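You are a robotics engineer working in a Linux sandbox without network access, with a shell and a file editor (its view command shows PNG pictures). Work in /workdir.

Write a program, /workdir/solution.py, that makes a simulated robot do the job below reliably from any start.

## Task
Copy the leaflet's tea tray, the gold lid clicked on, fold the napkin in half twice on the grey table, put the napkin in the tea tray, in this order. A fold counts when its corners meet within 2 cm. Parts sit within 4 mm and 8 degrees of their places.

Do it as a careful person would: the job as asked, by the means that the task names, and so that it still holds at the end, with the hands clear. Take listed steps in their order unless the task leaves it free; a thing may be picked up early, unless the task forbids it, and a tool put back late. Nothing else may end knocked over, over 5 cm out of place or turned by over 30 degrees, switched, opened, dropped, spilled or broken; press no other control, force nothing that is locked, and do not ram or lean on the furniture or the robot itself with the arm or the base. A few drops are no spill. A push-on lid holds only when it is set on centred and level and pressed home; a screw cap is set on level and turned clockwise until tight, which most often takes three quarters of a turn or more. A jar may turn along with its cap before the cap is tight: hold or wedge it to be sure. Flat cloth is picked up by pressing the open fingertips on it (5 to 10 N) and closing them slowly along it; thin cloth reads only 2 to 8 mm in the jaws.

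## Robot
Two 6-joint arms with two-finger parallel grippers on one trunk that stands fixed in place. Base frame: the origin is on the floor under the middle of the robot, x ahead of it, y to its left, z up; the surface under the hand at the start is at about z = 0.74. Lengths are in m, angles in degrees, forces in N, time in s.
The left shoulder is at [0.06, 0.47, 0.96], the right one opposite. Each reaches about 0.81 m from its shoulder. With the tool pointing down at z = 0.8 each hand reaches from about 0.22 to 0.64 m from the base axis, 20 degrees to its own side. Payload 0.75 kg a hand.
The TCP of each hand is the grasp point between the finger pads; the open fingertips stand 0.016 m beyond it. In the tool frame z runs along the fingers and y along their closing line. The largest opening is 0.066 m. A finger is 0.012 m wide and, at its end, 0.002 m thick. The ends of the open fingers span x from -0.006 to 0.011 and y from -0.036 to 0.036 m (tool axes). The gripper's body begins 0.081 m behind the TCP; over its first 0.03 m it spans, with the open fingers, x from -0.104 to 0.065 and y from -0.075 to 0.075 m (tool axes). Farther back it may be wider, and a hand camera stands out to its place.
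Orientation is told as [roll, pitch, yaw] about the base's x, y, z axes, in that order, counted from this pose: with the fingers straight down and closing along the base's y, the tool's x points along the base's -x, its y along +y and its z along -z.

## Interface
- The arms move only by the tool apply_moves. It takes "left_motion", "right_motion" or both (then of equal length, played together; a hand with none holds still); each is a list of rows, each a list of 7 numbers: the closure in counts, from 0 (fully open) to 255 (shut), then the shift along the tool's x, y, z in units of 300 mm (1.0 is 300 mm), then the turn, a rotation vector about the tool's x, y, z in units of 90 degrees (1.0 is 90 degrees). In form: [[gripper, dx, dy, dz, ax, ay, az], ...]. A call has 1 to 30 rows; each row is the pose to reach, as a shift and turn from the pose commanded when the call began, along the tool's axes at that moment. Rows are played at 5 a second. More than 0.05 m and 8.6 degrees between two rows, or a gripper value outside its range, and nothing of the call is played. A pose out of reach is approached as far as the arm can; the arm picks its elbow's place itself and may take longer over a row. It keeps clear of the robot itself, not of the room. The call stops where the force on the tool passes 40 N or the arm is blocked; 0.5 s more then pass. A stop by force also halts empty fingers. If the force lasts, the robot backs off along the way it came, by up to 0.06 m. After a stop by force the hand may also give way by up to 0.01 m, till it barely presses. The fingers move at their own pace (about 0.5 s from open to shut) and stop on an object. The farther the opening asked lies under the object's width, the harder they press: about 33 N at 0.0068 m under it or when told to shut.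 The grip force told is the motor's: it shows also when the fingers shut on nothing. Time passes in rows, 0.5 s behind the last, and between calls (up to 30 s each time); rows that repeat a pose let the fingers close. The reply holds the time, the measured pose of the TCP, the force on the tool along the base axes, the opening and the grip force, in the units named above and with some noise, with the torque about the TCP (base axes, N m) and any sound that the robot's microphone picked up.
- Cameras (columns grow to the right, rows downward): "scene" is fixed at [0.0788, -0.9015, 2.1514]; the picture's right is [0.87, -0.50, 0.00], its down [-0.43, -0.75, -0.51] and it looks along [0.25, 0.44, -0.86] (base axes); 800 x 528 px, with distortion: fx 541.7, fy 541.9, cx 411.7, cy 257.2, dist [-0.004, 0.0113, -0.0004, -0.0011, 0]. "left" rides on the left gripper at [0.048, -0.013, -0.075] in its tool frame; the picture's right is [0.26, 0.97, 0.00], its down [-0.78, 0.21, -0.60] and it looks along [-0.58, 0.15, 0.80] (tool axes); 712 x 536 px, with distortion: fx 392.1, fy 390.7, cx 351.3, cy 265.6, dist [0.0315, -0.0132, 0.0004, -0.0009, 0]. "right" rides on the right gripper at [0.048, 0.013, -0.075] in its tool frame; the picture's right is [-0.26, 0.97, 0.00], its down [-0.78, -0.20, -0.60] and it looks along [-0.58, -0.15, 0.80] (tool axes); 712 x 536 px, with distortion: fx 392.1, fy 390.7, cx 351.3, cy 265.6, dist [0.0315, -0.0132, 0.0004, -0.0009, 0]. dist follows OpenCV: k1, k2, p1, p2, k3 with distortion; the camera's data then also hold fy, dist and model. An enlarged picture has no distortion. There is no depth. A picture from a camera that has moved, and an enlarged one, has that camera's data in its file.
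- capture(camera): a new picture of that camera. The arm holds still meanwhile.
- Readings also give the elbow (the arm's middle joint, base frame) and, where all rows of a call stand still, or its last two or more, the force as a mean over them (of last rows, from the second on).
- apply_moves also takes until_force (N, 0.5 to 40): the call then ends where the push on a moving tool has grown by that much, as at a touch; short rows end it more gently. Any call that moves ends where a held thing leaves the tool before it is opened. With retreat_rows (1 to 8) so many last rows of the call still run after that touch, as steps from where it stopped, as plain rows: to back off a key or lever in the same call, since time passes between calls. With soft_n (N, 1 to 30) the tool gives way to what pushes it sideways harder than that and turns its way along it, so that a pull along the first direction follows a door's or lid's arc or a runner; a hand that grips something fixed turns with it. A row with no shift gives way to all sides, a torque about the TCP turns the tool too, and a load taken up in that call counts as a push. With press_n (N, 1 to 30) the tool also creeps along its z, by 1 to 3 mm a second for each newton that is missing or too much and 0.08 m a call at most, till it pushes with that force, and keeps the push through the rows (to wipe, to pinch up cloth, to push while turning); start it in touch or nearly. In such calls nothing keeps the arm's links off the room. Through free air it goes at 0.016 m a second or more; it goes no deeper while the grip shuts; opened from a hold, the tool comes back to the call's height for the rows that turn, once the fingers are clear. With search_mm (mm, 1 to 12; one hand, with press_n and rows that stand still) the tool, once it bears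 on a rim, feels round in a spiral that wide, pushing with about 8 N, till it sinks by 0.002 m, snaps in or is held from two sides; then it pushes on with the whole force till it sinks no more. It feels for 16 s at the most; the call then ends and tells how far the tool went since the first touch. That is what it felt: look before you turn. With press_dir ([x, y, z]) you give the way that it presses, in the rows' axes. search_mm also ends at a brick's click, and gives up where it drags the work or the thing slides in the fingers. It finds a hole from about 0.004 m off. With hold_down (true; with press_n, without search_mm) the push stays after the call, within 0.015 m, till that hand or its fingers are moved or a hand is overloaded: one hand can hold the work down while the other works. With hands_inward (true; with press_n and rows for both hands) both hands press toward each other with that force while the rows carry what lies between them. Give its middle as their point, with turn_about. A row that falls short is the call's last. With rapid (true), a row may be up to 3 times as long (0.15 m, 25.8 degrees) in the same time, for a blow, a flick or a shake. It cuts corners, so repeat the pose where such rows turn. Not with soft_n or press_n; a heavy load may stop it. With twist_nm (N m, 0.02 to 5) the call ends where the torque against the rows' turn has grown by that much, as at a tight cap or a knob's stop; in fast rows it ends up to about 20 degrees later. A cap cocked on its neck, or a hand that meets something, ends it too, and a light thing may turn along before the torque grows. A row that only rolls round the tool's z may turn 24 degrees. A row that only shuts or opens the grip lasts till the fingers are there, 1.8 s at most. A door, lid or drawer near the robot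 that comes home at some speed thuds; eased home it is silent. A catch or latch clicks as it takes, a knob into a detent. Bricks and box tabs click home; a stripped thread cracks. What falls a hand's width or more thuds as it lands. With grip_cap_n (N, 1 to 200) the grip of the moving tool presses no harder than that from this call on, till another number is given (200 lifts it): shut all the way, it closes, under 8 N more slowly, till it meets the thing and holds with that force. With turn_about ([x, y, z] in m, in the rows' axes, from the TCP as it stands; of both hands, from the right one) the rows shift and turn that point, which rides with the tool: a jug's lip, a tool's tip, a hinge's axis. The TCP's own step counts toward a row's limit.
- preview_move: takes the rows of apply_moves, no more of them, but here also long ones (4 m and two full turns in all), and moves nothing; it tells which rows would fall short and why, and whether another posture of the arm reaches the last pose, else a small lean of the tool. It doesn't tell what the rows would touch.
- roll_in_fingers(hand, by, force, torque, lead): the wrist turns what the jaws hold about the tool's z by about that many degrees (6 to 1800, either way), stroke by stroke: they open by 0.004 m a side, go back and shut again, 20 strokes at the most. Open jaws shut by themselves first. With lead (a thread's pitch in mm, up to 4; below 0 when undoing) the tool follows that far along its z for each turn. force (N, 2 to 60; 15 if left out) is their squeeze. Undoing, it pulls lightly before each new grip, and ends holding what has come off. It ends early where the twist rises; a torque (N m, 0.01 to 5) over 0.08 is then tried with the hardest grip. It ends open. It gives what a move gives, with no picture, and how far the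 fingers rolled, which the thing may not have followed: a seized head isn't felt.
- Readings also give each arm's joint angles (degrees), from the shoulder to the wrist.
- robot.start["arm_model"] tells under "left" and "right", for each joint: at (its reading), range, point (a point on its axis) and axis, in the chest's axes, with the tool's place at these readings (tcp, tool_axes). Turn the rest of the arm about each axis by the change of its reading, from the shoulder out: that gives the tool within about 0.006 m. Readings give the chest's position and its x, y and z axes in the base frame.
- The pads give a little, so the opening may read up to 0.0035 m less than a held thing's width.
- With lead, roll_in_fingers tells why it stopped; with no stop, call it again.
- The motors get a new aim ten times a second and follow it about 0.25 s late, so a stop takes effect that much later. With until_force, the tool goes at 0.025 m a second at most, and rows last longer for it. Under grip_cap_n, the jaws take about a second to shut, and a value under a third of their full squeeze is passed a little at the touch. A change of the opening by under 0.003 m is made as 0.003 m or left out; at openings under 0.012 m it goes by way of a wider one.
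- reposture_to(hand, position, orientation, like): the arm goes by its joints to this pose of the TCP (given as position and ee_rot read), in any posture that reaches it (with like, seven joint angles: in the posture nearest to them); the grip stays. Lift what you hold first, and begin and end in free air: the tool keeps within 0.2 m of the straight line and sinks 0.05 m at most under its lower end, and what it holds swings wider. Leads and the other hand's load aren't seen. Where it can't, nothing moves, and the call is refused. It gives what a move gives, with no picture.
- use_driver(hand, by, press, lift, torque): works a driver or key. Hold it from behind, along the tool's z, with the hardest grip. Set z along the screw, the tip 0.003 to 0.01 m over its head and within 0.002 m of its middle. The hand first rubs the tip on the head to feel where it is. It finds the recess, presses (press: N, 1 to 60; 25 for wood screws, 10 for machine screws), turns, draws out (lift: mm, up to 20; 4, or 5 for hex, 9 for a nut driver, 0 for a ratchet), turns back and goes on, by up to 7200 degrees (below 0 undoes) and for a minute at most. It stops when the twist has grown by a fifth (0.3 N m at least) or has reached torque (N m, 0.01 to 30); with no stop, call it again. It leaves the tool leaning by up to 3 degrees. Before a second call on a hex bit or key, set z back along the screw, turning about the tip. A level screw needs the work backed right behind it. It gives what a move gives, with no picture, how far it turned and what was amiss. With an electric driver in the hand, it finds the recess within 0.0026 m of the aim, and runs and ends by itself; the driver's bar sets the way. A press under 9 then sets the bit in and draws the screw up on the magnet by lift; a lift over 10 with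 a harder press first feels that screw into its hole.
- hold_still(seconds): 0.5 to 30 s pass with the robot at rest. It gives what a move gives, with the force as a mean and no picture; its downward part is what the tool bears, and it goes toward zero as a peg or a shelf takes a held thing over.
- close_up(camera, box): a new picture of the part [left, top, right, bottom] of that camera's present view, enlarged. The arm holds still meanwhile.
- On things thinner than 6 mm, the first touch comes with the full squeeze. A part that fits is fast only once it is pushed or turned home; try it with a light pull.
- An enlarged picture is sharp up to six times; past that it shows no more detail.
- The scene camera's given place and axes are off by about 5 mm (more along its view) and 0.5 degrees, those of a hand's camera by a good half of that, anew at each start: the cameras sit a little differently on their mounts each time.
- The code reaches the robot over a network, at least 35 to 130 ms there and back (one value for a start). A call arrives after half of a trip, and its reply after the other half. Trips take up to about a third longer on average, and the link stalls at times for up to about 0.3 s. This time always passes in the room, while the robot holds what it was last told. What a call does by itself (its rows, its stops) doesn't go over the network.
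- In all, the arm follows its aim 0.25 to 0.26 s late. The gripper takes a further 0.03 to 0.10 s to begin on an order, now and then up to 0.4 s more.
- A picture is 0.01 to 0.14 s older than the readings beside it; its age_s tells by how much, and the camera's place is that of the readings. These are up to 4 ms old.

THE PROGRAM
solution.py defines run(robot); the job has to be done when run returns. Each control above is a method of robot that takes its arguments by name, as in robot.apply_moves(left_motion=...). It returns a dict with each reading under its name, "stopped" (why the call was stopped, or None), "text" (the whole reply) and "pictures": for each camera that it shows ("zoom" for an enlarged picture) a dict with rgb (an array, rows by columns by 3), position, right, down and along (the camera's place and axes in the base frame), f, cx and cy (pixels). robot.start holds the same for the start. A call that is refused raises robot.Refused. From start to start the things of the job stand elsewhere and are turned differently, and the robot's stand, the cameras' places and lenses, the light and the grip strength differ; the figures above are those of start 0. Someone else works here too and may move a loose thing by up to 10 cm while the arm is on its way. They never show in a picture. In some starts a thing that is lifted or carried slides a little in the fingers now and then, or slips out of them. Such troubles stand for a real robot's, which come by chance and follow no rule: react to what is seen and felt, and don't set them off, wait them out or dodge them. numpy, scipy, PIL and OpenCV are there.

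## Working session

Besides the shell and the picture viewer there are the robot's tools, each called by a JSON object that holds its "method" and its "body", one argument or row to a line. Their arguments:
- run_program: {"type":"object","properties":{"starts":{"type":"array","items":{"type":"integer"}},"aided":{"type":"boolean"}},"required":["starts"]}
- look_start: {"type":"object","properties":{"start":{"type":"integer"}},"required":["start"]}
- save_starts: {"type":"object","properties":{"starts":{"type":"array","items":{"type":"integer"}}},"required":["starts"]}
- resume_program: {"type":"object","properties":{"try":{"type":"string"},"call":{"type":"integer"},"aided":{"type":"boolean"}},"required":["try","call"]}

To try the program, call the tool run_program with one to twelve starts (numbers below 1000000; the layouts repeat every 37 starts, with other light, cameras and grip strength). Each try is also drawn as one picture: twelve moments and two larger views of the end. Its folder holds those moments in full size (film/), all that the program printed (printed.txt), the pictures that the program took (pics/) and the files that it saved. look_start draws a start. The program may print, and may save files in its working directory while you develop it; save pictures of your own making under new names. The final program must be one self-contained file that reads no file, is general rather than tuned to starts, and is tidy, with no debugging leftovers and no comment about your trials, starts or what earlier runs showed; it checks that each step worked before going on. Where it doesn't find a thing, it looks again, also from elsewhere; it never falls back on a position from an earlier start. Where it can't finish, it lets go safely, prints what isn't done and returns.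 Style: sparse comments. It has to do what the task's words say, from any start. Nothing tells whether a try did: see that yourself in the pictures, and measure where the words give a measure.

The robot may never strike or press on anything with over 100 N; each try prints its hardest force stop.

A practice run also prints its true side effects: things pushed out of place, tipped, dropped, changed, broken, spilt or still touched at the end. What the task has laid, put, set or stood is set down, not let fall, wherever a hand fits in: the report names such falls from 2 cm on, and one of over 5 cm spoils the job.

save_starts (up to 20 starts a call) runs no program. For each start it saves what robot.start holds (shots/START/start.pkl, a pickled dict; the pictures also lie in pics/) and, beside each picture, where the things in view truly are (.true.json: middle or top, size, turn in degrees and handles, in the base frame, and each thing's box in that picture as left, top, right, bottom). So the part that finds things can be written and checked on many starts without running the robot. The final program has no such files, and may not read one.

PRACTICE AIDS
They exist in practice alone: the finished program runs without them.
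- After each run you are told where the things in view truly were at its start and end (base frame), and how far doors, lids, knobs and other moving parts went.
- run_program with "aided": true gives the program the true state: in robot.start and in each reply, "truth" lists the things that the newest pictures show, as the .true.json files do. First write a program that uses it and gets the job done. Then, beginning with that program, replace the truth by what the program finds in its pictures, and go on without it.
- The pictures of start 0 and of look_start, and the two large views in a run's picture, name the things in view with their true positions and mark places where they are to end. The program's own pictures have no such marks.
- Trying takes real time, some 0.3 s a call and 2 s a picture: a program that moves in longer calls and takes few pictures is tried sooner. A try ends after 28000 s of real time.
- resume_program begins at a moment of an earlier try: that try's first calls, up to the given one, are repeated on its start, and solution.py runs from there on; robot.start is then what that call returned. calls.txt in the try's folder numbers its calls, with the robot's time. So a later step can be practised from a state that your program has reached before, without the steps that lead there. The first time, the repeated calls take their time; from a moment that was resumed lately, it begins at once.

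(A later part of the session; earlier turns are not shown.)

```bash
cd /workdir && cat src/d_job.py
```

```text
PARTS_AREA, MIDDLE_AREA = ((0.2, 0.0), (0.84, 0.66)), ((0.2, -0.34), (0.74, 0.06))


def clearance(points, things):
    """The least distance from points to the things, taken as cylinders."""
    least = 1.0
    for thing in things:
        offsets = points - thing.place
        z = offsets @ thing.axis
        out = np.sqrt(np.maximum((offsets ** 2).sum(-1) - z ** 2, 0)) - thing.kind.radius
        up = np.maximum(z - thing.kind.height, -z)
        least = min(least, np.where((out > 0) & (up > 0), np.hypot(out, up), np.maximum(out, up)).min())
    return least


class Held:
    """A part in the fingers, with its pose in the tool frame."""

    def __init__(self, kind, local):
        self.kind, self.local = kind, local

    def seen_from(self, tool):
        return Fit(*compose(tool, self.local), self.kind)

    def tool_for(self, place, axis, axes):
        """The tool's pose, as near the given axes as can be, that stands the part on a place."""
        axes = swing(axes @ self.local[1][:, 2], axis) @ axes
        return place - axes @ self.local[0], axes


class Seat:
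    """A part's place in the tray's frame, how deep the part enters it, and the part that a lid is to sit on."""

    def __init__(self, spot, drop, base=None):
        self.spot, self.drop, self.base = spot, drop, base


class Bench:
    """The two arms and what they know of the table."""

    def __init__(self, robot):
        readings = dict(robot.start)
        self.left, self.right = self.arms = [Arm(robot, readings, side) for side in ("left", "right")]
        self.tray = Thing(None)
        self.loose, self.placed, self.landmarks = [], [], [self.tray]
        self.napkin = None

    def calibrate(self):
        calibrate(self.arms, self.landmarks)

    def doubt(self, arm):
        """How far the tilt of the arm's camera may be off."""
        count = sum(1 if thing.kind else 3 for thing in self.landmarks for look in thing.looks if look[0] is arm)
        return 0.05 if count < 8 else 0.02

    def obstacles(self, but=None):
        return [thing for thing in self.loose + self.placed if thing is not but]

    def on_tray(self, point):
        return self.tray.place + self.tray.axes @ point

    def over_tray(self, points, margin=0.0):
        return np.all(abs((points - self.tray.place) @ self.tray.axes[:, :2]) < TRAY_HALF + margin, -1)

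    def level(self, place):
        """The height of what lies under a place."""
        spot = (place - self.tray.place) @ self.tray.axes[:, :2]
        sunk = np.all((spot > BASIN[0]) & (spot < BASIN[1])) or norm(SOCKETS[:, :2] - spot).min() < 0.005
        return TABLE_Z + self.over_tray(place) * (TRAY_HEIGHT - SOCKET_DEPTH * sunk)

    def free(self, pose, margin=0.01):
        """Whether the open hand at that pose keeps off the things, the tray and the robot's own body."""
        points = pose[0] + hand_points(FULL_OPENING) @ pose[1].T
        above_tray = np.all(points[self.over_tray(points, margin), 2] > TABLE_Z + TRAY_HEIGHT + margin)
        return above_tray and clearance(points, self.obstacles()) > margin and points[:, 0].min() > 0.165

    def route(self, arm, goal, margin=0.014):
        """The lowest way to a pose, up, across and down, that keeps the hand and its load off everything."""
        start, points = arm.pose(), hand_points(FULL_OPENING if arm.held is None else arm.read("opening"))
        room = 0.012
        if arm.held:
            points = np.vstack([points, arm.held.local[0] + body_points(arm.held.kind) @ arm.held.local[1].T])
            room = arm.held.kind.room_to_slide
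        across = np.cross(unit(at(goal[0] - start[0], 0)), UP)
        middle = turn(turn_vector(goal[1] @ start[1].T) / 2) @ start[1]
        for lift in np.arange(0, 0.2, 0.015):
            for aside in (0, 0.05, -0.05, 0.1, -0.1):
                lows = [TABLE_Z + max(room, (0.04 if arm.held else 0.03) * self.over_tray(p, 0.05)) - (points @ axes.T)[:, 2].min() + lift for p, axes in (start, goal)]
                ends = [(at(p, max(p[2], *lows)), axes) for p, axes in (start, goal)]
                stops = [ends[0]] + [((ends[0][0] + ends[1][0]) / 2 + aside * across, middle)] * bool(aside) + [ends[1]]
                poses = arm.line(stops[1:], 0.02, stops[0])
                if all(arm.reaches(*pose) and pose[0][0] > 0.23 for pose in poses):
                    if clearance(np.vstack([p + points @ axes.T for p, axes in poses[1:-1] or poses]), self.obstacles()) > margin:
                        return stops[int(norm(ends[0][0] - start[0]) < 0.002):] + [goal] * bool(norm(ends[1][0] - goal[0]) > 1e-6)
        return None

    def travel(self, arm, goal):
        for _ in range(3):
            stops = self.route(arm, goal) or self.route(arm, goal, 0.002)
            if stops is None:
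                place, axes = arm.pose()
                stops = [(at(place, max(place[2], 0.95)), axes), self.rest_pose(arm, 0.97), (at(goal[0], max(goal[0][2], 0.95)), goal[1]), goal]
            stopped = arm.move(*stops)["stopped"]
            self.check_hold(arm)
            if stopped:
                arm.resync()
            if not stopped or norm(arm.pose()[0] - goal[0]) < 0.012:
                return
            if "reach" not in stopped and "left the tool" not in stopped:
                break
        raise Trouble(f"the {arm.side} arm was stopped on its way: {stopped}")

    @staticmethod
    def check_hold(arm):
        if arm.held and arm.read("opening") < arm.held.kind.width * 0.6 - 0.004:
            name, arm.held = arm.held.kind.name, None
            raise Slipped(f"the {name} slipped out")

    @staticmethod
    def rest_pose(arm, z=0.95):
        return np.array([0.42, 0.33 * arm.outward, z]), hand_axes(-20 * arm.outward)

    def other(self, arm):
        return self.right if arm is self.left else self.left

    def park(self, arm):
        if arm.pose()[0][1] * arm.outward < 0.25:
            self.travel(arm, self.rest_pose(arm))

    @staticmethod
    def back_off(arm, height):
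        """Lifts the open hand to where it sees what lies under it."""
        place, axes = arm.pose()
        arm.open_to(FULL_OPENING)
        arm.move((place + height * UP - 0.03 * at(axes[:, 2], 0) - 0.012 * axes[:, 0], axes))
        arm.resync()

    @staticmethod
    def view_pose(arm, point, distance, swivel=0):
        """A pose from which the point shows clear of the fingers, from as straight above as the arm can."""
        ray = unit(np.array([0.002, 0, 0.06]) - arm.camera[0])
        for lean in range(-18, 50, 4):
            axes = hand_axes(arm.bearing(point) + swivel, lean)
            place = point - axes @ (arm.camera[0] + distance * ray)
            if arm.reaches(place, axes, 0.01) and place[0] > 0.24:
                return place, axes
        return None

    def notice(self, view, low, high):
        """Enters the loose parts that a picture shows within an area."""
        doubt, wanted, seen = self.doubt(view.arm), list(PARTS), []
        for thing in self.placed:
            wanted.remove(thing.kind)
        z = TABLE_Z + SOCKET_DEPTH * self.over_tray(at(np.add(low, high) / 2, TABLE_Z), -0.02)
        for fit in view.find_parts(dict.fromkeys(wanted), low, high, z, doubt, self.placed, self.loose):
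            if any(norm((fit.place - thing.place)[:2]) < 0.035 for thing in self.placed):
                continue
            same = [thing for thing in self.loose if thing.kind is fit.kind and thing not in seen]
            same.sort(key=lambda thing: norm((thing.place - fit.place)[:2]))
            known = same and any(look[0] is view.arm for look in same[0].looks)
            if same and norm((same[0].place - fit.place)[:2]) < 0.004 + 1.6 * doubt * norm(fit.place - view.eye) + 0.015 * (not known):
                thing = same[0]
            else:
                if same and len(same) + sum(thing.kind is fit.kind for thing in seen) >= wanted.count(fit.kind):
                    self.loose.remove(same[0])
                thing = Thing(fit.kind, self.level(fit.place))
                self.loose.append(thing)
                self.landmarks.append(thing)
            thing.seen(view, fit)
            seen.append(thing)
        self.calibrate()
        return seen

    def search(self, arm, low, high, found, distance=0.36):
        """Looks over an area, from the pose that shows most that is unseen, till found() or all is seen."""
        if found():
            return True
        self.park(self.other(arm))
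        arm.open_to(FULL_OPENING)
        cells = np.array([(x, y, TABLE_Z + 0.02) for x in np.arange(low[0], high[0], 0.025) for y in np.arange(low[1], high[1], 0.025)])
        need = np.ones(len(cells))
        poses = [self.view_pose(arm, cell, distance, swivel) for cell in cells[::1 + len(cells) // 65] for swivel in (-35, 0, 35)]
        poses = [pose for pose in poses if pose and self.free(pose) and pose[0][1] * arm.outward > -0.1]
        steep = [unit(compose(pose, arm.camera)[0] - cells)[:, 2] for pose in poses]
        shown = [(arm.margins(pose, cells) > 0.03) * np.clip(3 * sine - 1.6, 0, 0.9) for pose, sine in zip(poses, steep)]
        for _ in range(10):
            if found() or not poses:
                break
            gains = np.array(shown) @ need
            best = int(np.argmax(gains))
            if gains[best] < 4:
                break
            need *= 1 - shown.pop(best)
            self.travel(arm, poses.pop(best))
            self.notice(arm.look(), low, high)
        return bool(found())

    def all_known(self):
        return len(self.loose) + len(self.placed) >= len(PARTS)

    def locate(self, kind):
        def found():
            return [thing for thing in self.loose if thing.kind is kind]

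        tray_area = self.tray.place[:2] - TRAY_HALF, self.tray.place[:2] + TRAY_HALF
        for arm, area, distance in ((self.left, PARTS_AREA, 0.36), (self.right, MIDDLE_AREA, 0.3), (self.right, tray_area, 0.25),
                                    (self.left, PARTS_AREA, 0.22)):
            if self.search(arm, *area, found, distance):
                return min(found(), key=lambda thing: thing.place[1])
        raise GiveUp(f"the {kind.name} was not found standing on the table")

    def find_tray(self):
        arm = self.right
        for point in ((0.45, -0.38), (0.5, -0.28), (0.5, -0.5), (0.38, -0.2), (0.58, -0.4)):
            self.travel(arm, self.view_pose(arm, at(point, TABLE_Z), 0.38))
            view = arm.look()
            fit = view.find_tray(self.doubt(arm))
            if fit and fit.share > 0.6 - 0.02 * len(self.placed) and fit.count > 200:
                break
        else:
            raise GiveUp("the tray was not found")
        if self.tray.looks and norm((fit.place - self.tray.place)[:2]) > 0.008:
            self.tray = Thing(None)
            self.landmarks.append(self.tray)
        self.tray.seen(view, fit)
        self.calibrate()
        for thing in self.placed:
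            thing.place = self.on_tray(thing.spot)
        for offset, distance, swivel in (((0.08, -0.06), 0.22, -30), ((0.08, 0.09), 0.2, 25)):
            pose = self.view_pose(arm, self.on_tray(at(offset, TRAY_HEIGHT)), distance, swivel)
            if pose and self.free(pose):
                self.travel(arm, pose)
                self.see_tray(arm.look(), 2)

    def look_for_tray(self):
        """Finds the tray anew unless it still stands where it did."""
        self.right.open_to(FULL_OPENING)
        self.travel(self.right, self.view_pose(self.right, self.on_tray([0.02, 0.06, TRAY_HEIGHT]), 0.25))
        if not self.see_tray(self.right.look(), 2):
            self.find_tray()

    def see_tray(self, view, slack=1.0):
        things = self.obstacles() + ([view.arm.held.seen_from(view.tool)] if view.arm.held else [])
        mark = self.tray.axes.T @ (view.tool[0] - self.tray.place) * [1, 1, 0]

        def edges(place, axes, eye):
            return tray_edges(place - axes @ mark, axes, eye)

        spread = np.array([0.003, 0.003, 0.002, 0.008, 0.008, 0.01]) * slack
        fit = view.fit(edges, self.on_tray(mark), self.tray.axes, spread, things, TRAY_TINT)
        fit.place = fit.place - fit.axes @ mark
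        LOG(f"    tray fit {fit.share:.2f} {fit.count} {np.round((fit.place + fit.axes @ mark - self.on_tray(mark)) * 1000, 1)}")
        if fit.share < (0.45 if fit.count > 30 else 0.7) or fit.count < 16:
            return None
        if fit.count > 100:
            self.tray.seen(view, fit)
            self.calibrate()
        return fit

    @staticmethod
    def grasp_pose(arm, kind, place, axes):
        """At the end of the arm's reach, the fingers take the part a little short of its middle."""
        out = at(place - arm.shoulder, 0)
        short = np.clip(norm(out) - 0.723 - 0.35 * kind.grasp, 0, 0.014)
        return place - short * unit(out) + max(kind.grasp, 0.003 + 0.006 * norm(axes[:2, 2])) * UP - axes @ PINCH, axes

    def grasp_costs(self, arm, kind, place, lean, opening, things):
        """For each heading at which the hand can hold the part at that place: (cost, heading)."""
        points, costs = hand_points(opening), []
        for swivel in range(-120, 121, 10):
            tool, axes = self.grasp_pose(arm, kind, place, hand_axes(arm.bearing(place) + swivel, lean))
            if arm.reaches(tool, axes, 0.003) and arm.reaches(tool + 0.04 * UP, axes, 0.002):
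                hand = tool + points @ axes.T
                room = clearance(np.vstack([hand, hand + 0.025 * UP, hand - 0.03 * axes[:, 2]]), things)
                if room > 0.001 and hand[points[:, 2] < 0, 2].min() > TABLE_Z + 0.008:
                    tight = max(0.016 - room, 0) / 0.003
                    straight = max(0.45 - inverse(arm.side, tool, axes)[4], 0) / 0.1
                    stretch = max(arm.span(tool, axes) - 0.57, 0) / 0.015 + 3 * (not arm.reaches(tool, axes, 0.008))
                    costs.append((tight ** 2 + straight ** 2 + stretch ** 2 + (swivel / 60) ** 2, arm.bearing(place) + swivel))
        return costs

    def plan(self, arm, thing, goals):
        """The hand's axes for taking the part, the goal to set it on, from a list of (place, cost), and the axes there."""
        kind, things, best = thing.kind, self.obstacles(thing), None
        for lean in range(0, 51, 5):
            if best and best[0] < (lean / 14) ** 2:
                break
            takes = self.grasp_costs(arm, kind, thing.place, lean, min(kind.width + 0.02, FULL_OPENING), things)
            for place, cost in goals if takes else ():
                near = [other for other in things if norm((other.place - place)[:2]) > 0.01]
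                for put, heading in self.grasp_costs(arm, kind, place, lean, kind.width + 0.006, near):
                    total = (lean / 14) ** 2 + min(takes)[0] + cost + put
                    if best is None or total < best[0]:
                        best = total, hand_axes(min(takes)[1], lean), place, hand_axes(heading, lean)
        return best and best[1:]

    def on_napkin(self, place):
        """How far inside the flat napkin's edges a place lies."""
        return cross(unit(np.roll(self.napkin, -1, 0) - self.napkin), place[:2] - self.napkin).min()

    def spots(self, but=None):
        """Free places between the arms where a part can wait for the right hand, with their costs."""
        spots = []
        for x in self.tray.place[0] - TRAY_HALF[0] + np.arange(0.012, 0.24, 0.02):
            for y in np.arange(-0.15, 0.1, 0.015):
                place = at((x, y), TABLE_Z)
                room, inside = clearance(place[None] + 0.005 * UP, self.obstacles(but)), self.on_napkin(place)
                left, right = (max(norm((place - arm.shoulder)[:2]) - 0.55, 0) for arm in self.arms)
                if room > 0.07 and not self.over_tray(place, 0.05):
                    cost = (right / 0.025) ** 2 + 30 * max(0.13 - room, 0) + 30 * max(0.35 - x, 0) + 20 * (abs(inside) < 0.04) + 3 * (inside > 0)
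                    spots.append((cost + (left / 0.04) ** 2, place + 0.0015 * (inside > 0) * UP, cost))
        return [spot[1:] for spot in sorted(spots, key=lambda spot: spot[0])[:30:2]]

    def puckers(self, kind, place):
        """Whether the part must not be pressed down: the gold lid's thin rim would gather the cloth into the fingers."""
        return kind is GOLD_LID and self.on_napkin(place) > -0.03 and not self.over_tray(place)

    def see_held(self, view, slack=1.0):
        held = view.arm.held
        guess = held.seen_from(view.tool)
        fit = view.fit_part(held.kind, guess.place, guess.axis, np.array([0.002, 0.002, 0.002, 0.04, 0.04, 0]) * slack)
        if fit.share < 0.5 and slack < 2:
            self.see_held(view, 3)
        elif fit.share > 0.4:
            held.local = relative(view.tool, (fit.place, fit.axes))
        LOG(f"    held {held.kind.name} share {fit.share:.2f} n {fit.count} moved {np.round((fit.place - guess.place) * 1000, 1)} tilt {np.round(np.degrees(fit.axis[:2]), 1)}")

    def take(self, arm, thing, goals):
        """Picks the part up, and returns the goal and the hand's axes for setting it down."""
        kind = thing.kind
        arm.open_to(FULL_OPENING)
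        for _ in range(4):
            plan = self.plan(arm, thing, goals)
            if not plan:
                raise Trouble(f"the {arm.side} hand cannot get at the {kind.name}")
            tool, axes = self.grasp_pose(arm, kind, thing.place, plan[0])
            above = max(kind.height - kind.grasp + 0.022, 0.04) * UP - 0.03 * at(axes[:, 2], 0) - 0.012 * axes[:, 0]
            self.travel(arm, arm.drawn_in(tool + above, axes))
            arm.resync()
            expected = thing.place
            seen = self.notice(arm.look(), expected[:2] - 0.13, expected[:2] + 0.13)
            same = [other for other in seen if other.kind is kind and (other is thing or thing not in self.loose)]
            if not same:
                self.loose = [other for other in self.loose if other is not thing]
                raise Trouble(f"the {kind.name} is not where it was")
            thing = same[0]
            LOG(f"  take {kind.name} {arm.side} lean {np.degrees(np.arccos(-axes[2, 2])):.0f} off {np.round((thing.last_seen()[0] - expected) * 1000, 1)}")
            hand = tool + hand_points(kind.width) @ axes.T
            if norm((thing.place - expected)[:2]) < 0.012 and clearance(hand, self.obstacles(thing)) > 0:
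                self.loose.remove(thing)
                arm.origin = thing.last_seen()[0], axes
                self.grasp(arm, kind, *arm.origin)
                return plan[1:]
        raise Trouble(f"the {kind.name} does not stay put")

    def grasp(self, arm, kind, place, axes):
        rising = self.puckers(kind, place)
        tool, axes = self.grasp_pose(arm, kind, place - 0.001 * rising * UP, axes)
        arm.open_to(kind.width + 0.02)
        over = tool + (kind.height - kind.grasp + 0.005) * UP
        arm.move((over, axes), step=0.015)
        arm.settle(over, axes, 0.0015, 2)
        arm.move((tool, axes), step=0.012)
        arm.settle(tool, axes, 0.0015, 2)
        if arm.pose()[0][2] - tool[2] > 0.003:
            arm.move((tool, axes), step=0.003)
        if rising:
            arm.creep_up(2)
        shift, turned_axes = relative(arm.pose(), (place, np.eye(3)))
        LOG(f"    before closing {np.round((arm.pose()[0] - tool) * 1000, 1)} {rising}")
        arm.open_to(0)
        if rising:
            arm.creep_up(4)
        else:
            arm.set_opening(0)
        LOG(f"    opening {arm.read('opening')} miss {np.round(axes.T @ (arm.pose()[0] - tool) * 1000, 1)}")
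        if abs(arm.read("opening") + 0.0015 - kind.width) > 0.008:
            raise Slipped(f"the grasp missed the {kind.name}")
        arm.held = Held(kind, (shift - [0, (shift + turned_axes[:, 2] * kind.grasp)[1], 0], turned_axes))
        arm.move((tool + 0.015 * UP, axes), step=0.01)
        self.check_hold(arm)

    def let_go(self, arm, kind, extra):
        """Opens a little, and lifts the hand clear of the part."""
        (place, axes), rise = arm.pose(), kind.height - kind.grasp + 0.008
        arm.relax()
        arm.set_opening(kind.width + extra)
        arm.held = None
        arm.move((place + rise * UP, axes), step=0.012)
        self.back_off(arm, max(0.022, 0.045 - rise))

    def set_down(self, arm, place, axes):
        held = arm.held
        tool, axes = held.tool_for(place, UP, axes)
        self.travel(arm, (tool + 0.022 * UP, axes))
        self.see_held(arm.look())
        tool, axes = held.tool_for(place, UP, axes)
        arm.move((tool + 0.006 * UP, axes), (tool + (0.003 if self.puckers(held.kind, place) else -0.0025) * UP, axes), step=0.004)
        self.check_hold(arm)
        LOG(f"    set down {np.round((arm.pose()[0] - tool) * 1000, 1)} F {arm.read('wrist_force')}")
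        thing = Thing(held.kind, self.level(place))
        thing.place = at(held.seen_from(arm.pose()).place, thing.z)
        self.let_go(arm, held.kind, 0.014)
        self.loose.append(thing)
        self.landmarks.append(thing)
        self.notice(arm.look(), place[:2] - 0.05, place[:2] + 0.05)

    def check_tray(self, arm, axes):
        """Looks from over the basin whether the tray still stands where it did."""
        for spot in ((-0.03, 0), (0, 0.06), (0, -0.06)):
            self.travel(arm, arm.drawn_in(*arm.held.tool_for(self.on_tray(at(spot, TRAY_HEIGHT + 0.022)), UP, axes)))
            view = arm.look()
            self.see_held(view)
            if self.see_tray(view, 2):
                return
        self.lose_tray(arm)

    def lose_tray(self, arm):
        self.put_back(arm)
        self.find_tray()
        raise Trouble("the tray is not where it was")

    def see_seat(self, view, seat, part):
        """Where the seat shows past the part that is over it: by the part that it is on, or else by the tray."""
        if seat.base:
            fit = view.fit_part(seat.base.kind, seat.base.place, UP, [0.003, 0.003, 0.0015, 0.008, 0.008, 0], self.obstacles(seat.base) + [part])
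            LOG(f"    base fit {fit.share:.2f} {fit.count} {np.round((fit.place - seat.base.place) * 1000, 1)}")
            return fit.place + fit.axis * (seat.spot - seat.base.spot)[2] if fit.share > 0.45 and fit.count > 24 else None
        fit = self.see_tray(view)
        return compose(view.arm.pose(), relative(view.tool, (fit.place + fit.axes @ seat.spot, fit.axes)))[0] if fit else None

    def lower_into(self, arm, seat, axes):
        held, goal, drop, shown = arm.held, self.on_tray(seat.spot), seat.drop, False
        tool, axes = held.tool_for(goal, UP, axes)
        self.travel(arm, (tool + (drop + 0.019) * UP, axes))
        for gap in (0.005, 0.003, 0.003):
            view = arm.look()
            self.see_held(view)
            seen = self.see_seat(view, seat, held.seen_from(view.tool))
            if seen is not None:
                goal, shown = seen, True
            elif gap < 0.005 and not shown:
                self.lose_tray(arm)
            tool, axes = held.tool_for(goal, UP, axes)
            miss = held.seen_from(arm.pose()).place - goal
            LOG(f"    over seat {np.round(miss * 1000, 1)}")
            if gap < 0.005 and norm(miss[:2]) < 0.001:
                break
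            arm.settle(tool + (drop + gap) * UP, axes, 0.0006)
            self.check_hold(arm)
        arm.move((tool - 0.004 * UP, axes), step=0.003)
        self.check_hold(arm)
        LOG(f"    seated {np.round((arm.pose()[0] - tool) * 1000, 1)} F {arm.read('wrist_force')}")
        if arm.pose()[0][2] - tool[2] > drop / 2:
            arm.feel([[arm.grip] + [0] * 6] * 3, press_n=10, search_mm=4, press_dir=(axes.T @ -UP).tolist())
            LOG(f"    searched {np.round((arm.pose()[0] - tool) * 1000, 1)}")

    @staticmethod
    def click_home(arm):
        for force in (14, 21, 28):
            if not arm.snapped:
                press({arm: force})
                LOG(f"    pressed {force} {arm.snapped} {np.round(arm.tips() * 1000, 1)} F {arm.read('wrist_force')}")

    def press_on_top(self, arm, thing):
        top, axes = thing.place + thing.kind.height * UP, arm.pose()[1]
        arm.open_to(0.012)
        glide([{arm: (top + 0.02 * UP, axes)}, {arm: (top + 0.002 * UP, axes)}], 0.008)
        self.click_home(arm)
        self.back_off(arm, 0.045)

    def inspect(self, arm, kind, seat):
        """Where the part that was let go over its seat shows, or None; and how it lies off the seat, in the tray's frame."""
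        view, mark, goal = arm.look(), Thing(kind).mark, self.on_tray(seat.spot)
        seen = self.see_seat(view, seat, Fit(goal, np.eye(3), kind))
        goal = goal if seen is None else seen
        view.update()
        beside = [other for other in self.obstacles() if norm((other.place - goal)[:2]) > 0.02]
        for slack in (1, 4):
            fit = view.fit_part(kind, goal, UP, np.array([0.002, 0.002, 0.003, 0.04, 0.04, 0]) * slack, beside)
            off = self.tray.axes.T @ (fit.place + fit.axes @ mark - goal) - mark
            LOG(f"    after {kind.name} share {fit.share:.2f} n {fit.count} off {np.round(off * 1000, 1)} tilt {np.round(np.degrees(fit.axis[:2]), 1)}")
            if fit.share > 0.45 and fit.count > 20:
                return fit, off
        return None, None

    def seat(self, arm, seat, axes):
        """Sets the held part on its seat, and takes it up again as long as it does not sit there."""
        kind, arm.snapped = arm.held.kind, False
        self.check_tray(arm, axes)
        for again in range(4):
            try:
                self.lower_into(arm, seat, axes)
                if kind is GOLD_LID and arm.synced:
                    self.click_home(arm)
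            except Slipped as trouble:
                print(trouble)
            self.let_go(arm, kind, 0.008)
            fit, off = self.inspect(arm, kind, seat)
            if fit is None or norm(off[:2]) > 0.02:
                raise Slipped(f"the {kind.name} is not on its seat")
            within = 0.003 + 0.001 * again if kind is POT_LID else 0.008
            if norm(off[:2]) < within and off[2] < 0.0045 and norm(fit.axis[:2]) < 0.12 or arm.snapped:
                thing = Thing(kind)
                thing.spot = seat.spot + np.clip(off, -0.001, 0.001) * [1, 1, 0]
                thing.place = self.on_tray(thing.spot)
                if kind is GOLD_LID and not arm.snapped:
                    self.press_on_top(arm, fit)
                if kind is not GOLD_LID or arm.snapped:
                    self.placed.append(thing)
                    return thing
            if again < 3:
                self.grasp(arm, kind, fit.place, axes)
        raise GiveUp(f"the {kind.name} does not go home")

    def install(self, kind, seat):
        """Brings a part to its seat. If the right hand cannot reach it, the left one first sets it nearer."""
        for _ in range(10):
            thing, arm = self.locate(kind), self.right
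            goals, where = [(self.on_tray(seat.spot), 0)], thing.place[:2]
            try:
                if norm((thing.place - arm.shoulder)[:2]) < 0.63 and self.plan(arm, thing, goals):
                    self.park(self.left)
                    return self.seat(arm, seat, self.take(arm, thing, goals)[1])
                self.park(arm)
                arm = self.left
                self.set_down(arm, *self.take(arm, thing, self.spots(thing)))
            except Trouble as trouble:
                print(trouble)
                if arm.held:
                    self.put_back(arm)
                if isinstance(trouble, Slipped):
                    where = arm.tips()[:2]
                    arm.set_opening(FULL_OPENING)
                    arm.move((arm.pose()[0] + 0.03 * UP, arm.pose()[1]))
                    self.back_off(arm, 0.04)
                    self.notice(arm.look(), where - 0.13, where + 0.13)
                self.search(arm, where - 0.16, where + 0.16, self.all_known, 0.25)
        raise GiveUp(f"the {kind.name} is not in its place")

    def put_back(self, arm):
        self.set_down(arm, *arm.origin)

    def survey(self):
        for arm in self.arms:
            arm.resync()
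        self.find_tray()
        self.search(self.left, *PARTS_AREA, lambda: self.all_known() and self.doubt(self.left) < 0.03)

    def lay_tray(self):
        sockets = [Seat(at(socket, TRAY_HEIGHT - SOCKET_DEPTH), SOCKET_DEPTH) for socket in SOCKETS]
        cup = self.install(CUP, sockets[0])
        self.install(CUP, sockets[1])
        self.install(STRAINER, Seat(cup.spot + 0.028 * UP, 0.026))
        pot = self.install(POT, sockets[2])
        caddy = self.install(CADDY, sockets[3])
        self.install(POT_LID, Seat(pot.spot + 0.068 * UP, 0.007, pot))
        self.install(GOLD_LID, Seat(caddy.spot + 0.056 * UP, 0.011, caddy))
```

```bash
cd /workdir && ls; ls tries | tail -15; cat tries/058_537/printed.txt | head -30; echo; cat tries/058_528/printed.txt | head -30; python dev/pp.py dev/n129.jpg 3 660 058_537:35..43; cat dev/pp.py
```

```text
dev
pics
runs
shots
solution.py
src
start0

import sys,glob,cv2,numpy as np
out,cols,w=sys.argv[1],int(sys.argv[2]),int(sys.argv[3]); ims=[]
for a in sys.argv[4:]:
    r,idx=a.split(':'); d='runs/%s_start%s'%tuple(r.split('_')); F=sorted(f for f in glob.glob(d+'/pics/*') if f[-3:] in('png','jpg'))
    for i in eval('np.r_[%s]'%idx.replace('..',':')):
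        im=cv2.imread(F[i]); im=cv2.resize(im,(w,w*536//712),interpolation=cv2.INTER_AREA); cv2.putText(im,r+' '+F[i].split('/')[-1][:-4],(3,14),0,.45,(255,0,0),1); ims.append(im)
while len(ims)%cols: ims.append(ims[0]*0)
cv2.imwrite(out,np.vstack([np.hstack(ims[i:i+cols]) for i in range(0,len(ims),cols)]),[1,85])ls: cannot access 'tries': No such file or directory
cat: tries/058_537/printed.txt: No such file or directory
cat: tries/058_528/printed.txt: No such file or directory
```

View /workdir/dev/n129.jpg

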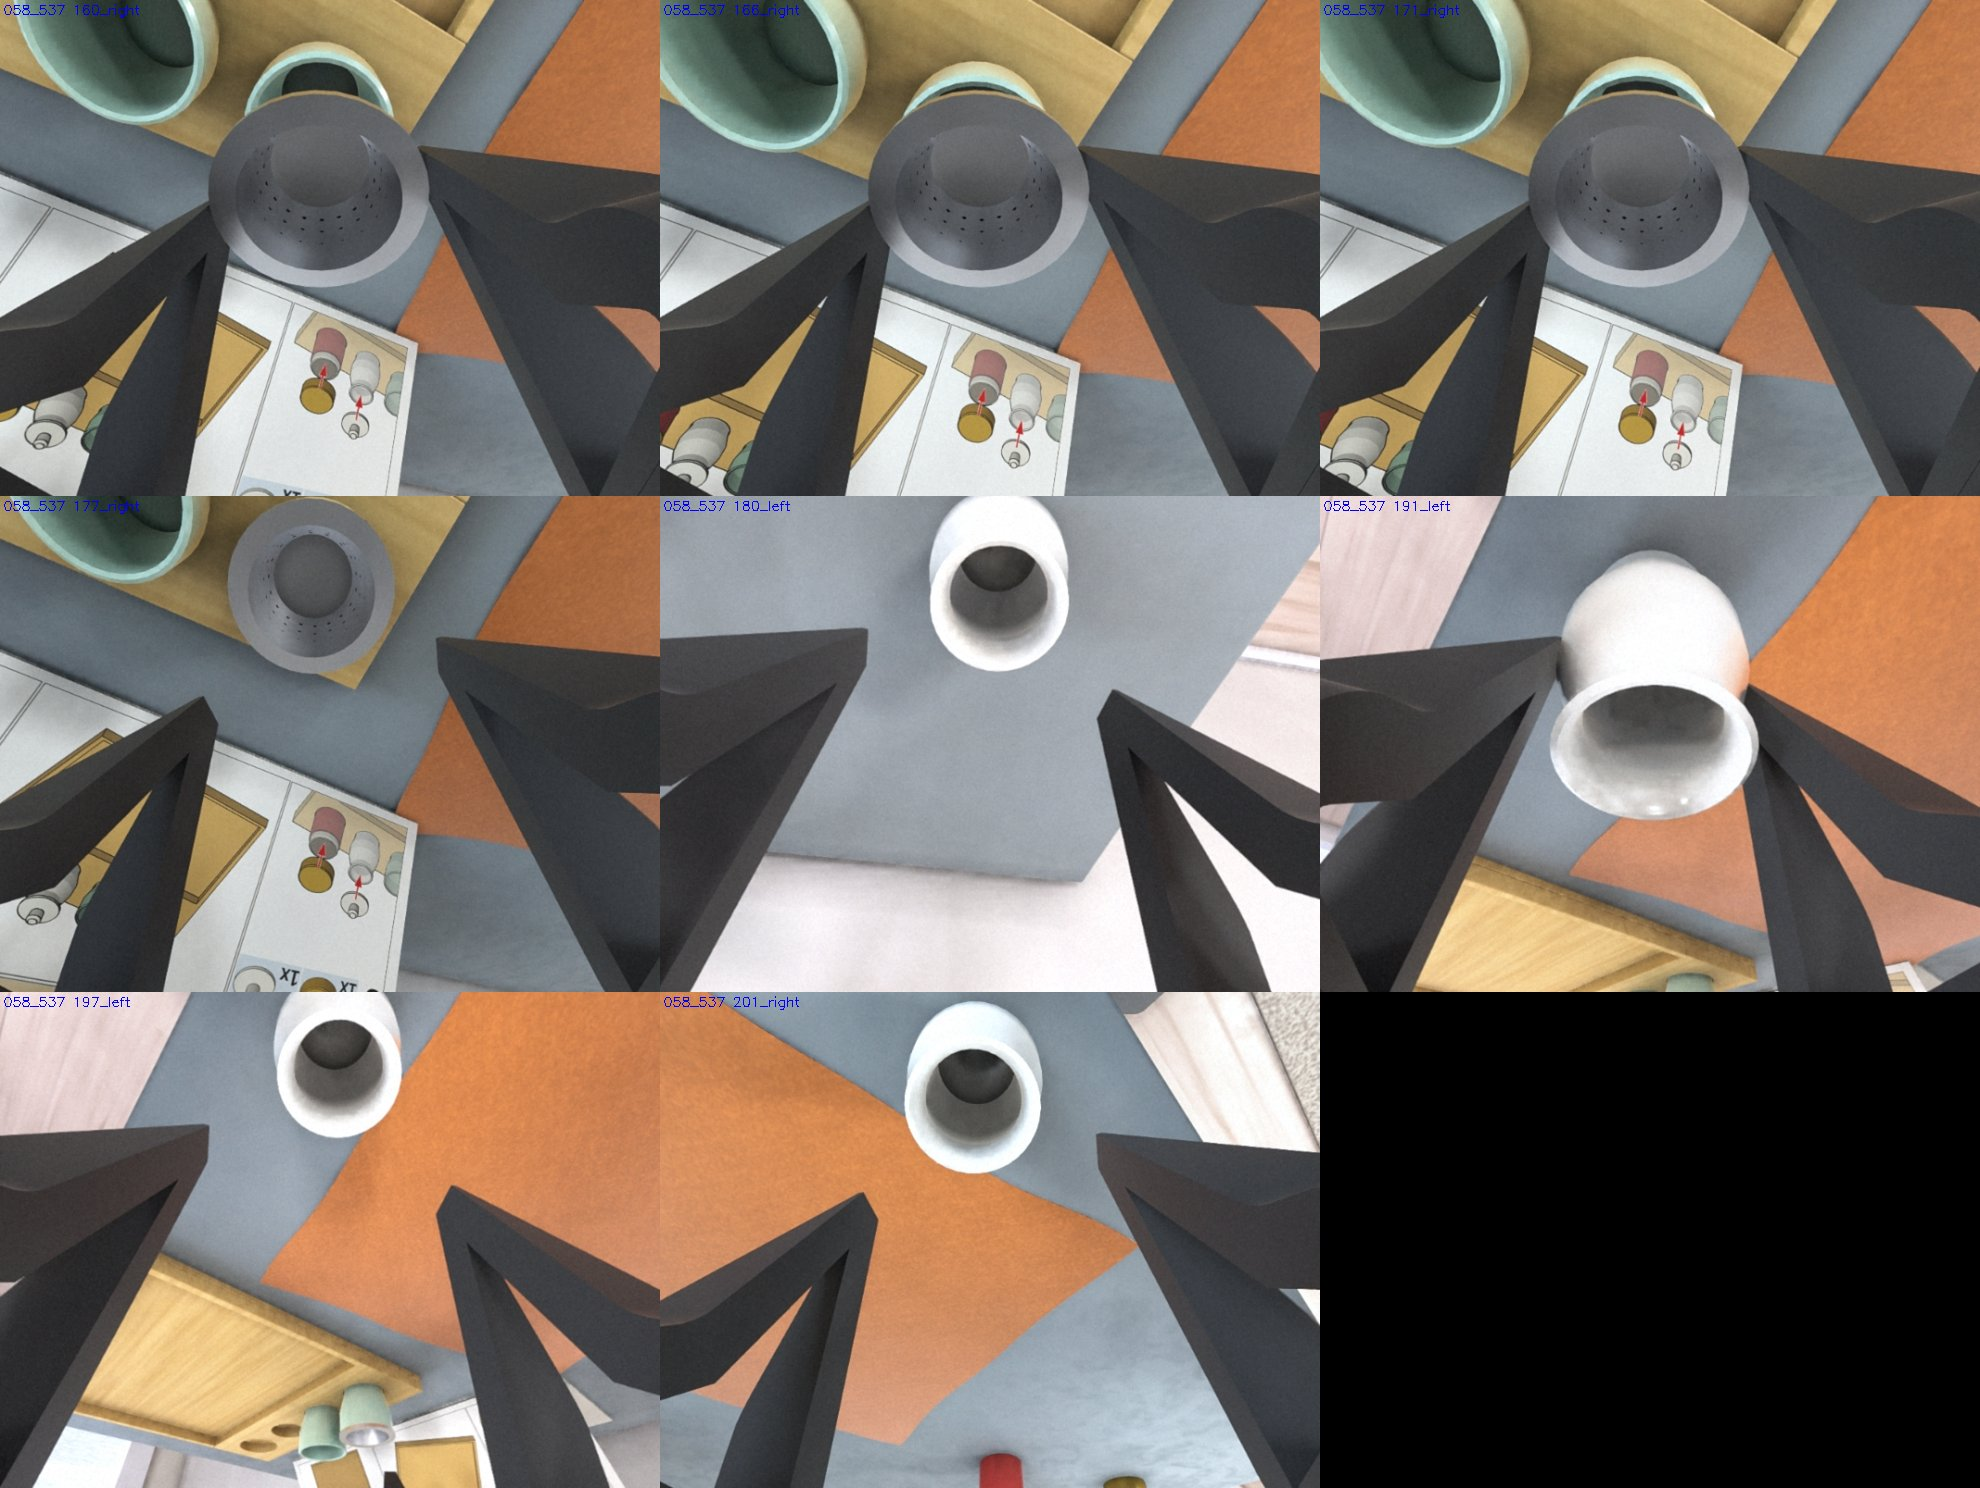

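```bash
cd /workdir && cat runs/058_start537/printed.txt | head -30; echo; cat runs/058_start528/printed.txt | head -30; python dev/pp.py dev/n130.jpg 3 600 058_537:43..49; sed -n 200,245p runs/058_start537/calls.txt | cut -c1-220
```

```text
the honey pot is not on its seat
Not done: laying the tea tray, the first fold, the second fold, putting the napkin in the tray, because the honey pot was not found standing on the table.

the cup slipped out
the gold lid slipped out
the gold lid slipped out
the gold lid is not on its seat
the gold lid is not where it was
the tray is not where it was
the tray is not where it was
the tray is not where it was
the gold lid is not where it was
the gold lid is not where it was
the gold lid is not where it was
the gold lid is not where it was
Not done: laying the tea tray, the first fold, the second fold, putting the napkin in the tray, because the gold lid is not in its place.
200 313.5 s apply_moves
201 313.6 s capture
202 317.2 s apply_moves
203 317.3 s capture
204 321.0 s apply_moves
205 321.1 s capture
206 323.8 s apply_moves
207 323.9 s capture
208 327.1 s apply_moves
209 327.2 s capture
210 331.6 s apply_moves
211 331.7 s capture
212 336.8 s apply_moves
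213 336.9 s capture
214 342.4 s apply_moves
215 342.5 s capture
216 348.3 s apply_moves
217 348.4 s capture
218 353.9 s apply_moves
219 354.0 s capture
220 360.4 s apply_moves
221 360.5 s capture
222 366.4 s apply_moves
223 366.5 s capture
224 371.2 s apply_moves
225 371.3 s capture
226 377.0 s apply_moves
227 377.1 s capture
228 383.1 s apply_moves
229 383.2 s capture
230 387.9 s apply_moves
231 388.0 s capture
232 391.7 s apply_moves
233 391.8 s capture
234 396.6 s apply_moves
235 396.6 s capture
236 400.6 s apply_moves
237 400.7 s capture
238 404.7 s apply_moves
239 404.8 s capture
240 409.0 s apply_moves
241 409.1 s capture
242 413.1 s apply_moves
243 413.2 s capture
244 417.7 s apply_moves
245 417.7 s capture
```

View /workdir/dev/n130.jpg

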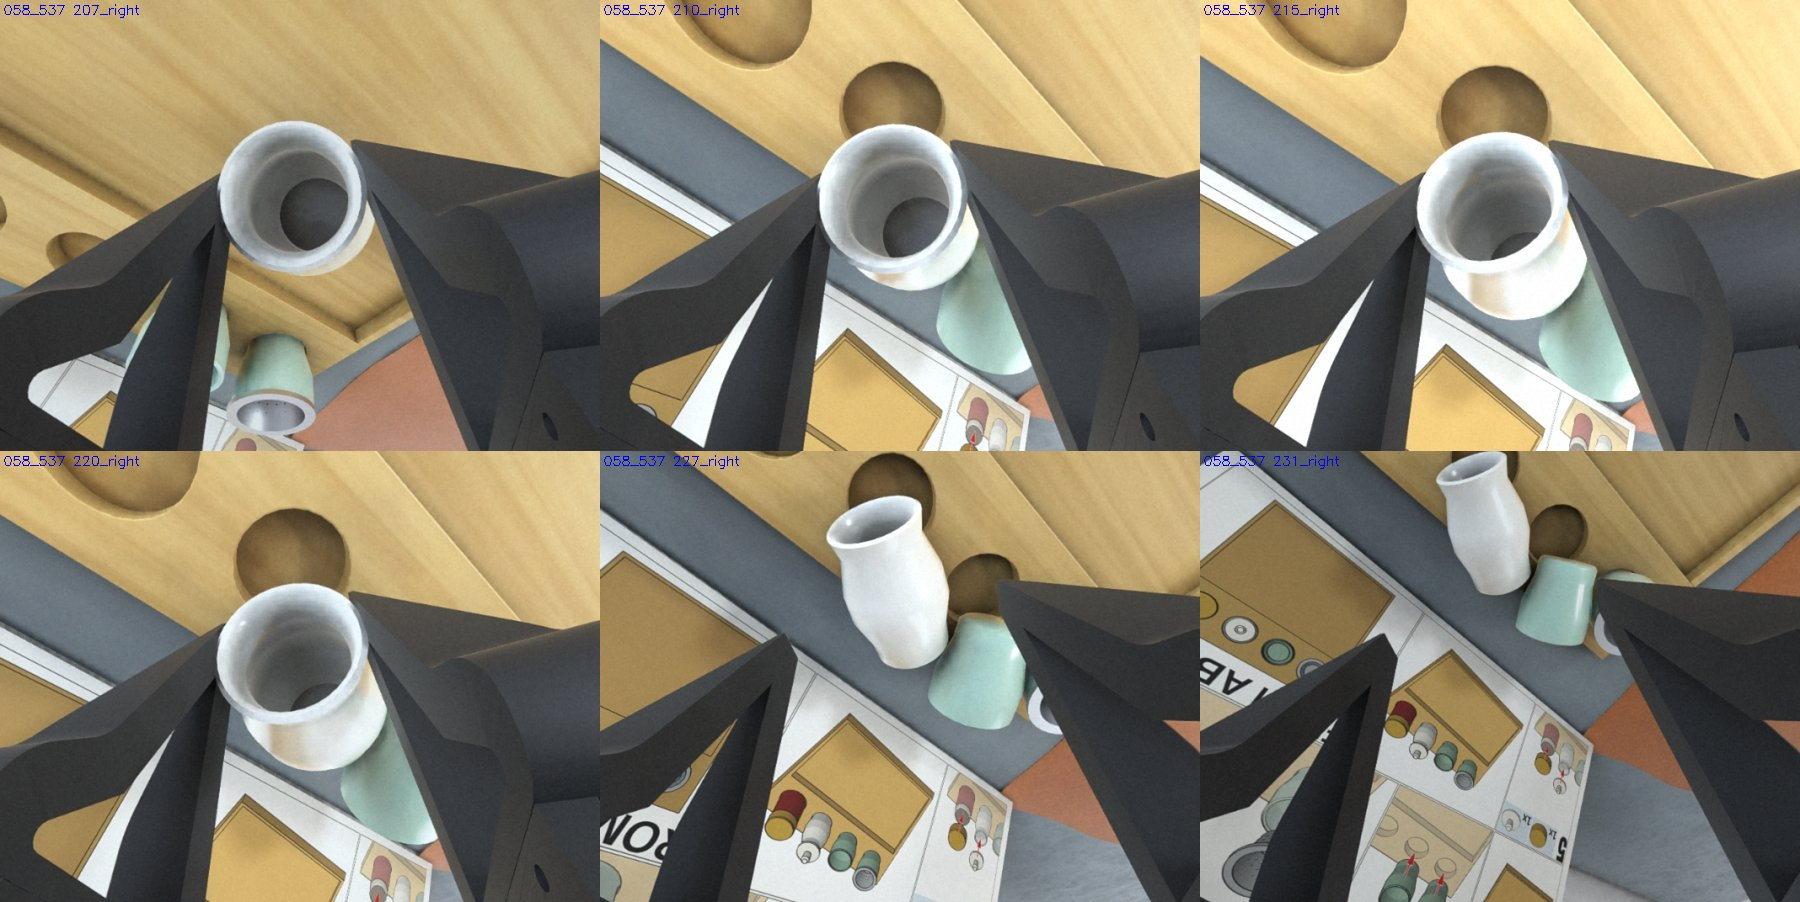

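```bash
cd /workdir; ls runs/058_start528/pics | grep -v json | cat -n | sed -n 55,90p | tr '\n' ' '; python dev/pp.py dev/n131.jpg 5 400 058_528:62..82; grep -n "def fit_part" -A22 src/b_see.py; grep -n "def fit\b" -A50 src/b_see.py; grep -n "^CUP\|^POT\|^STRAINER\|^CADDY\|^GOLD\|class Kind" -A3 src/b_see.py
```

```text
    55	270_right.png     56	272_left.png     57	282_left.png     58	288_left.png     59	292_right.png     60	299_right.png     61	301_right.png     62	307_right.png     63	313_right.png     64	315_left.png     65	324_left.png     66	330_left.png     67	333_right.png     68	343_right.png     69	350_right.png     70	365_right.png     71	370_right.png     72	377_right.png     73	382_right.png     74	384_right.png     75	386_right.png     76	388_right.png     77	390_right.png     78	392_right.png     79	394_left.png     80	396_left.png     81	398_left.png     82	401_left.png     83	403_left.png     84	405_left.png     85	407_left.png     86	409_left.png     87	411_left.png     88	413_left.png     89	415_right.png     90	418_right.png 228:    def fit_part(self, kind, place, axis, spread, things=()):
229-        fit = self.fit(kind.edges, place, axes_about(axis), spread, things, pivot=kind.rings[0][1])
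230-        fit.kind, fit.share = kind, fit.share / kind.clarity
231-        return fit
232-
233-    def fit_tray(self, place, axes, spread, things=()):
234-        return self.fit(tray_edges, place, axes, spread, things, TRAY_TINT)
235-
236-    def fit_camera(self):
237-        """The camera's pose in the tool frame, from where the open fingers lie in the picture."""
238-        points, tangents = finger_edges(self.opening)
239-        self.clear[3:-3, 3:-3] = True
240-        fits = [self.fit(lambda place, axes, eye: (place + points @ axes.T, tangents @ axes.T), *self.tool,
241-                         [shift] * 3 + [0.004] * 3, tint=np.full(3, 0.6), pivot=-0.075) for shift in (0.003, 0.0045, 0.006, 0.008)]
242-        fit = next(fit for fit in fits if fit.share > max(other.share for other in fits) - 0.04)
243-        return relative((fit.place, fit.axes), (self.eye, self.axes)), fit.share
244-
245-    def from_above(self, z, low, high, cell):
246-        """The picture laid on a level plane: the plane's points, their colours and which of them show."""
247-        x, y = np.meshgrid(np.arange(low[0], high[0], cell), np.arange(low[1], high[1], cell))
248-        points = np.dstack([x, y, np.full_like(x, z)])
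249-        pixels = self.project(points)
250-        return points, self.sample(pixels), self.shows(pixels)
187:    def fit(self, edges, place, axes, spread, things=(), tint=None, pivot=0.0):
188-        """Lays a model's edges on the picture's: a random search within the spread (3 shifts, 3 turns), then least squares."""
189-        spread, change = np.array(spread, float), np.zeros(6)
190-        middle = place + pivot * axes[:, 2]
191-        draws = np.random.default_rng(0).normal(size=(2500, 6)) * spread
192-        draws[0] = 0
193-        for scale in (1, 0.5, 0.25, 0.1, 0, 0, 0, 0):
194-            rotation = turn(change[3:])
195-            fit = Fit(middle + change[:3] + rotation @ (place - middle), rotation @ axes)
196-            points, tangents = edges(fit.place, fit.axes, self.eye)
197-            seen = self.unhidden(points, things)
198-            if seen.sum() < 12:
199-                return fit
200-            points, tangents = points[seen], tangents[seen]
201-            pixels = self.project(points)
202-            normals = unit(self.project(points + 1e-4 * tangents) - pixels)[:, ::-1] * [1, -1]
203-            moves = [*np.eye(3), *(np.cross(e, points - middle - change[:3]) for e in np.eye(3))]
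204-            slopes = np.array([((self.project(points + 1e-5 * m) - pixels) * normals).sum(1) for m in moves]).T / 1e-5
205-            if scale:
206-                shifts = (scale * draws @ slopes.T).astype(np.float32)
207-                reach = int(min(2.5 * shifts.std(0).max(), 90)) + 3
208-                strength = self.steps_across(pixels, normals, reach, tint)[0]
209-                slack = max(0.22 * shifts.std(), 0.7)
210-                soft = strength.copy()
211-                for k in range(1, int(4 * slack) + 1):
212-                    near = strength * np.exp(-(k / 2 / slack) ** 2 / 2)
213-                    soft[:, k:] = np.maximum(soft[:, k:], near[:, :-k])
214-                    soft[:, :-k] = np.maximum(soft[:, :-k], near[:, k:])
215-                soft[:, [0, -1]] = 0
216-                scores = soft[np.arange(len(points)), np.clip(np.round(2 * (shifts + reach)).astype(int), 0, 4 * reach)].mean(1)
217-                change += scale * draws[np.argmax(scores - 0.006 * (((change + scale * draws) / (spread + 1e-9)) ** 2).sum(1))]
218-            else:
219-                strength, exact = self.steps_across(pixels, normals, 3, tint)
220-                best = np.arange(len(points)), np.argmax(strength * np.exp(-(np.arange(-6, 7) / 5) ** 2), 1)
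221-                strength, misses = strength[best], np.clip(exact[best], -4, 4)
222-                weights = 0.5 * strength / (1 + (misses / 0.8) ** 2)
223-                prior = np.diag(1 / (spread + 1e-6) ** 2)
224-                change += np.linalg.solve(slopes.T * weights @ slopes + prior, slopes.T @ (weights * misses) - prior @ change)
225-        fit.share, fit.count, fit.in_view = np.mean(strength * np.exp(-(misses / 1.5) ** 2)), len(points), seen.mean()
226-        return fit
227-
228-    def fit_part(self, kind, place, axis, spread, things=()):
229-        fit = self.fit(kind.edges, place, axes_about(axis), spread, things, pivot=kind.rings[0][1])
230-        fit.kind, fit.share = kind, fit.share / kind.clarity
231-        return fit
232-
233-    def fit_tray(self, place, axes, spread, things=()):
234-        return self.fit(tray_edges, place, axes, spread, things, TRAY_TINT)
235-
236-    def fit_camera(self):
237-        """The camera's pose in the tool frame, from where the open fingers lie in the picture."""
3:class Kind:
4-    """A round part. In mm: its profile (radius, height), its rings (radius, height, dip toward the eye) and the height
5-    of the fingertips on it. Then the limits of its top's looks, as View.looks gives them, and how clearly its edges show."""
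6-
--
56:CUP = Kind("cup", [(20, 0), (21, 1), (21.5, 12), (23.3, 20), (26.6, 31), (27, 40), (26.9, 53), (26, 54)],
57-           [(27, 53.5, 0), (23.8, 53.6, 0.1), (21.1, 0.7, -0.4)],
58-           34, [(-0.38, 0.03), (-0.38, -0.03), (-1.35, 0.15), (-2.2, -0.45)])
59:POT = Kind("honey pot", [(20, 0), (20.9, 1), (21.2, 12), (22.7, 18), (25.8, 32), (25.1, 45), (19.5, 63), (20.7, 74), (20.3, 75)],
60-           [(20.9, 74.3, 0.1), (17.8, 74.7, 0.6), (20.5, 0.7, -0.4)],
61-           31, [(-0.04, 0.2), (-0.21, 0.03), (-1.2, 0.5), (-2.2, -0.5)], 0.78)
62:CADDY = Kind("caddy", [(25, 0), (25, 56), (23.3, 56.1), (23.3, 66), (22.5, 67)],
63-             [(23, 66, -0.6), (20.4, 67.2, 0.3), (24.9, 56, 0.3), (24.9, 0.4, -0.4)],
64-             38, [(0.11, 0.44), (-0.49, -0.14), (-1.7, -0.55), (-2.2, 0)])
65:GOLD_LID = Kind("gold lid", [(26, 0), (25.9, 15), (25, 16)],
66-                [(25, 15.8, 0), (25.8, 0.2, 0.2)],
67-                7.5, [(-0.05, 0.45), (-1.4, -0.43), (-1.1, 0.9), (-0.7, 0.2)])
68:POT_LID = Kind("pot lid", [(14, 0), (14, 6.9), (22.5, 7), (22.5, 9.5), (7.1, 12.5), (7.5, 19), (7.9, 26), (5, 29)],
69-               [(22.8, 8.4, 0.5)],
70-               16, [(-0.1, 0.18), (-0.12, 0.12), (0.14, 0.9), (-0.55, 0.15)])
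71:STRAINER = Kind("strainer", [(16.5, 0), (22.5, 25.9), (28.5, 26), (28.5, 29)],
72-                [(28.4, 28.9, 0), (21.6, 29, 0), (16, 0.3, -0.3)],
73-                21, [(-0.07, 0.16), (-0.1, 0.13), (-0.9, 0.4), (-1.25, 0.05)])
74-PARTS = [CUP, CUP, STRAINER, POT, CADDY, POT_LID, GOLD_LID]
```

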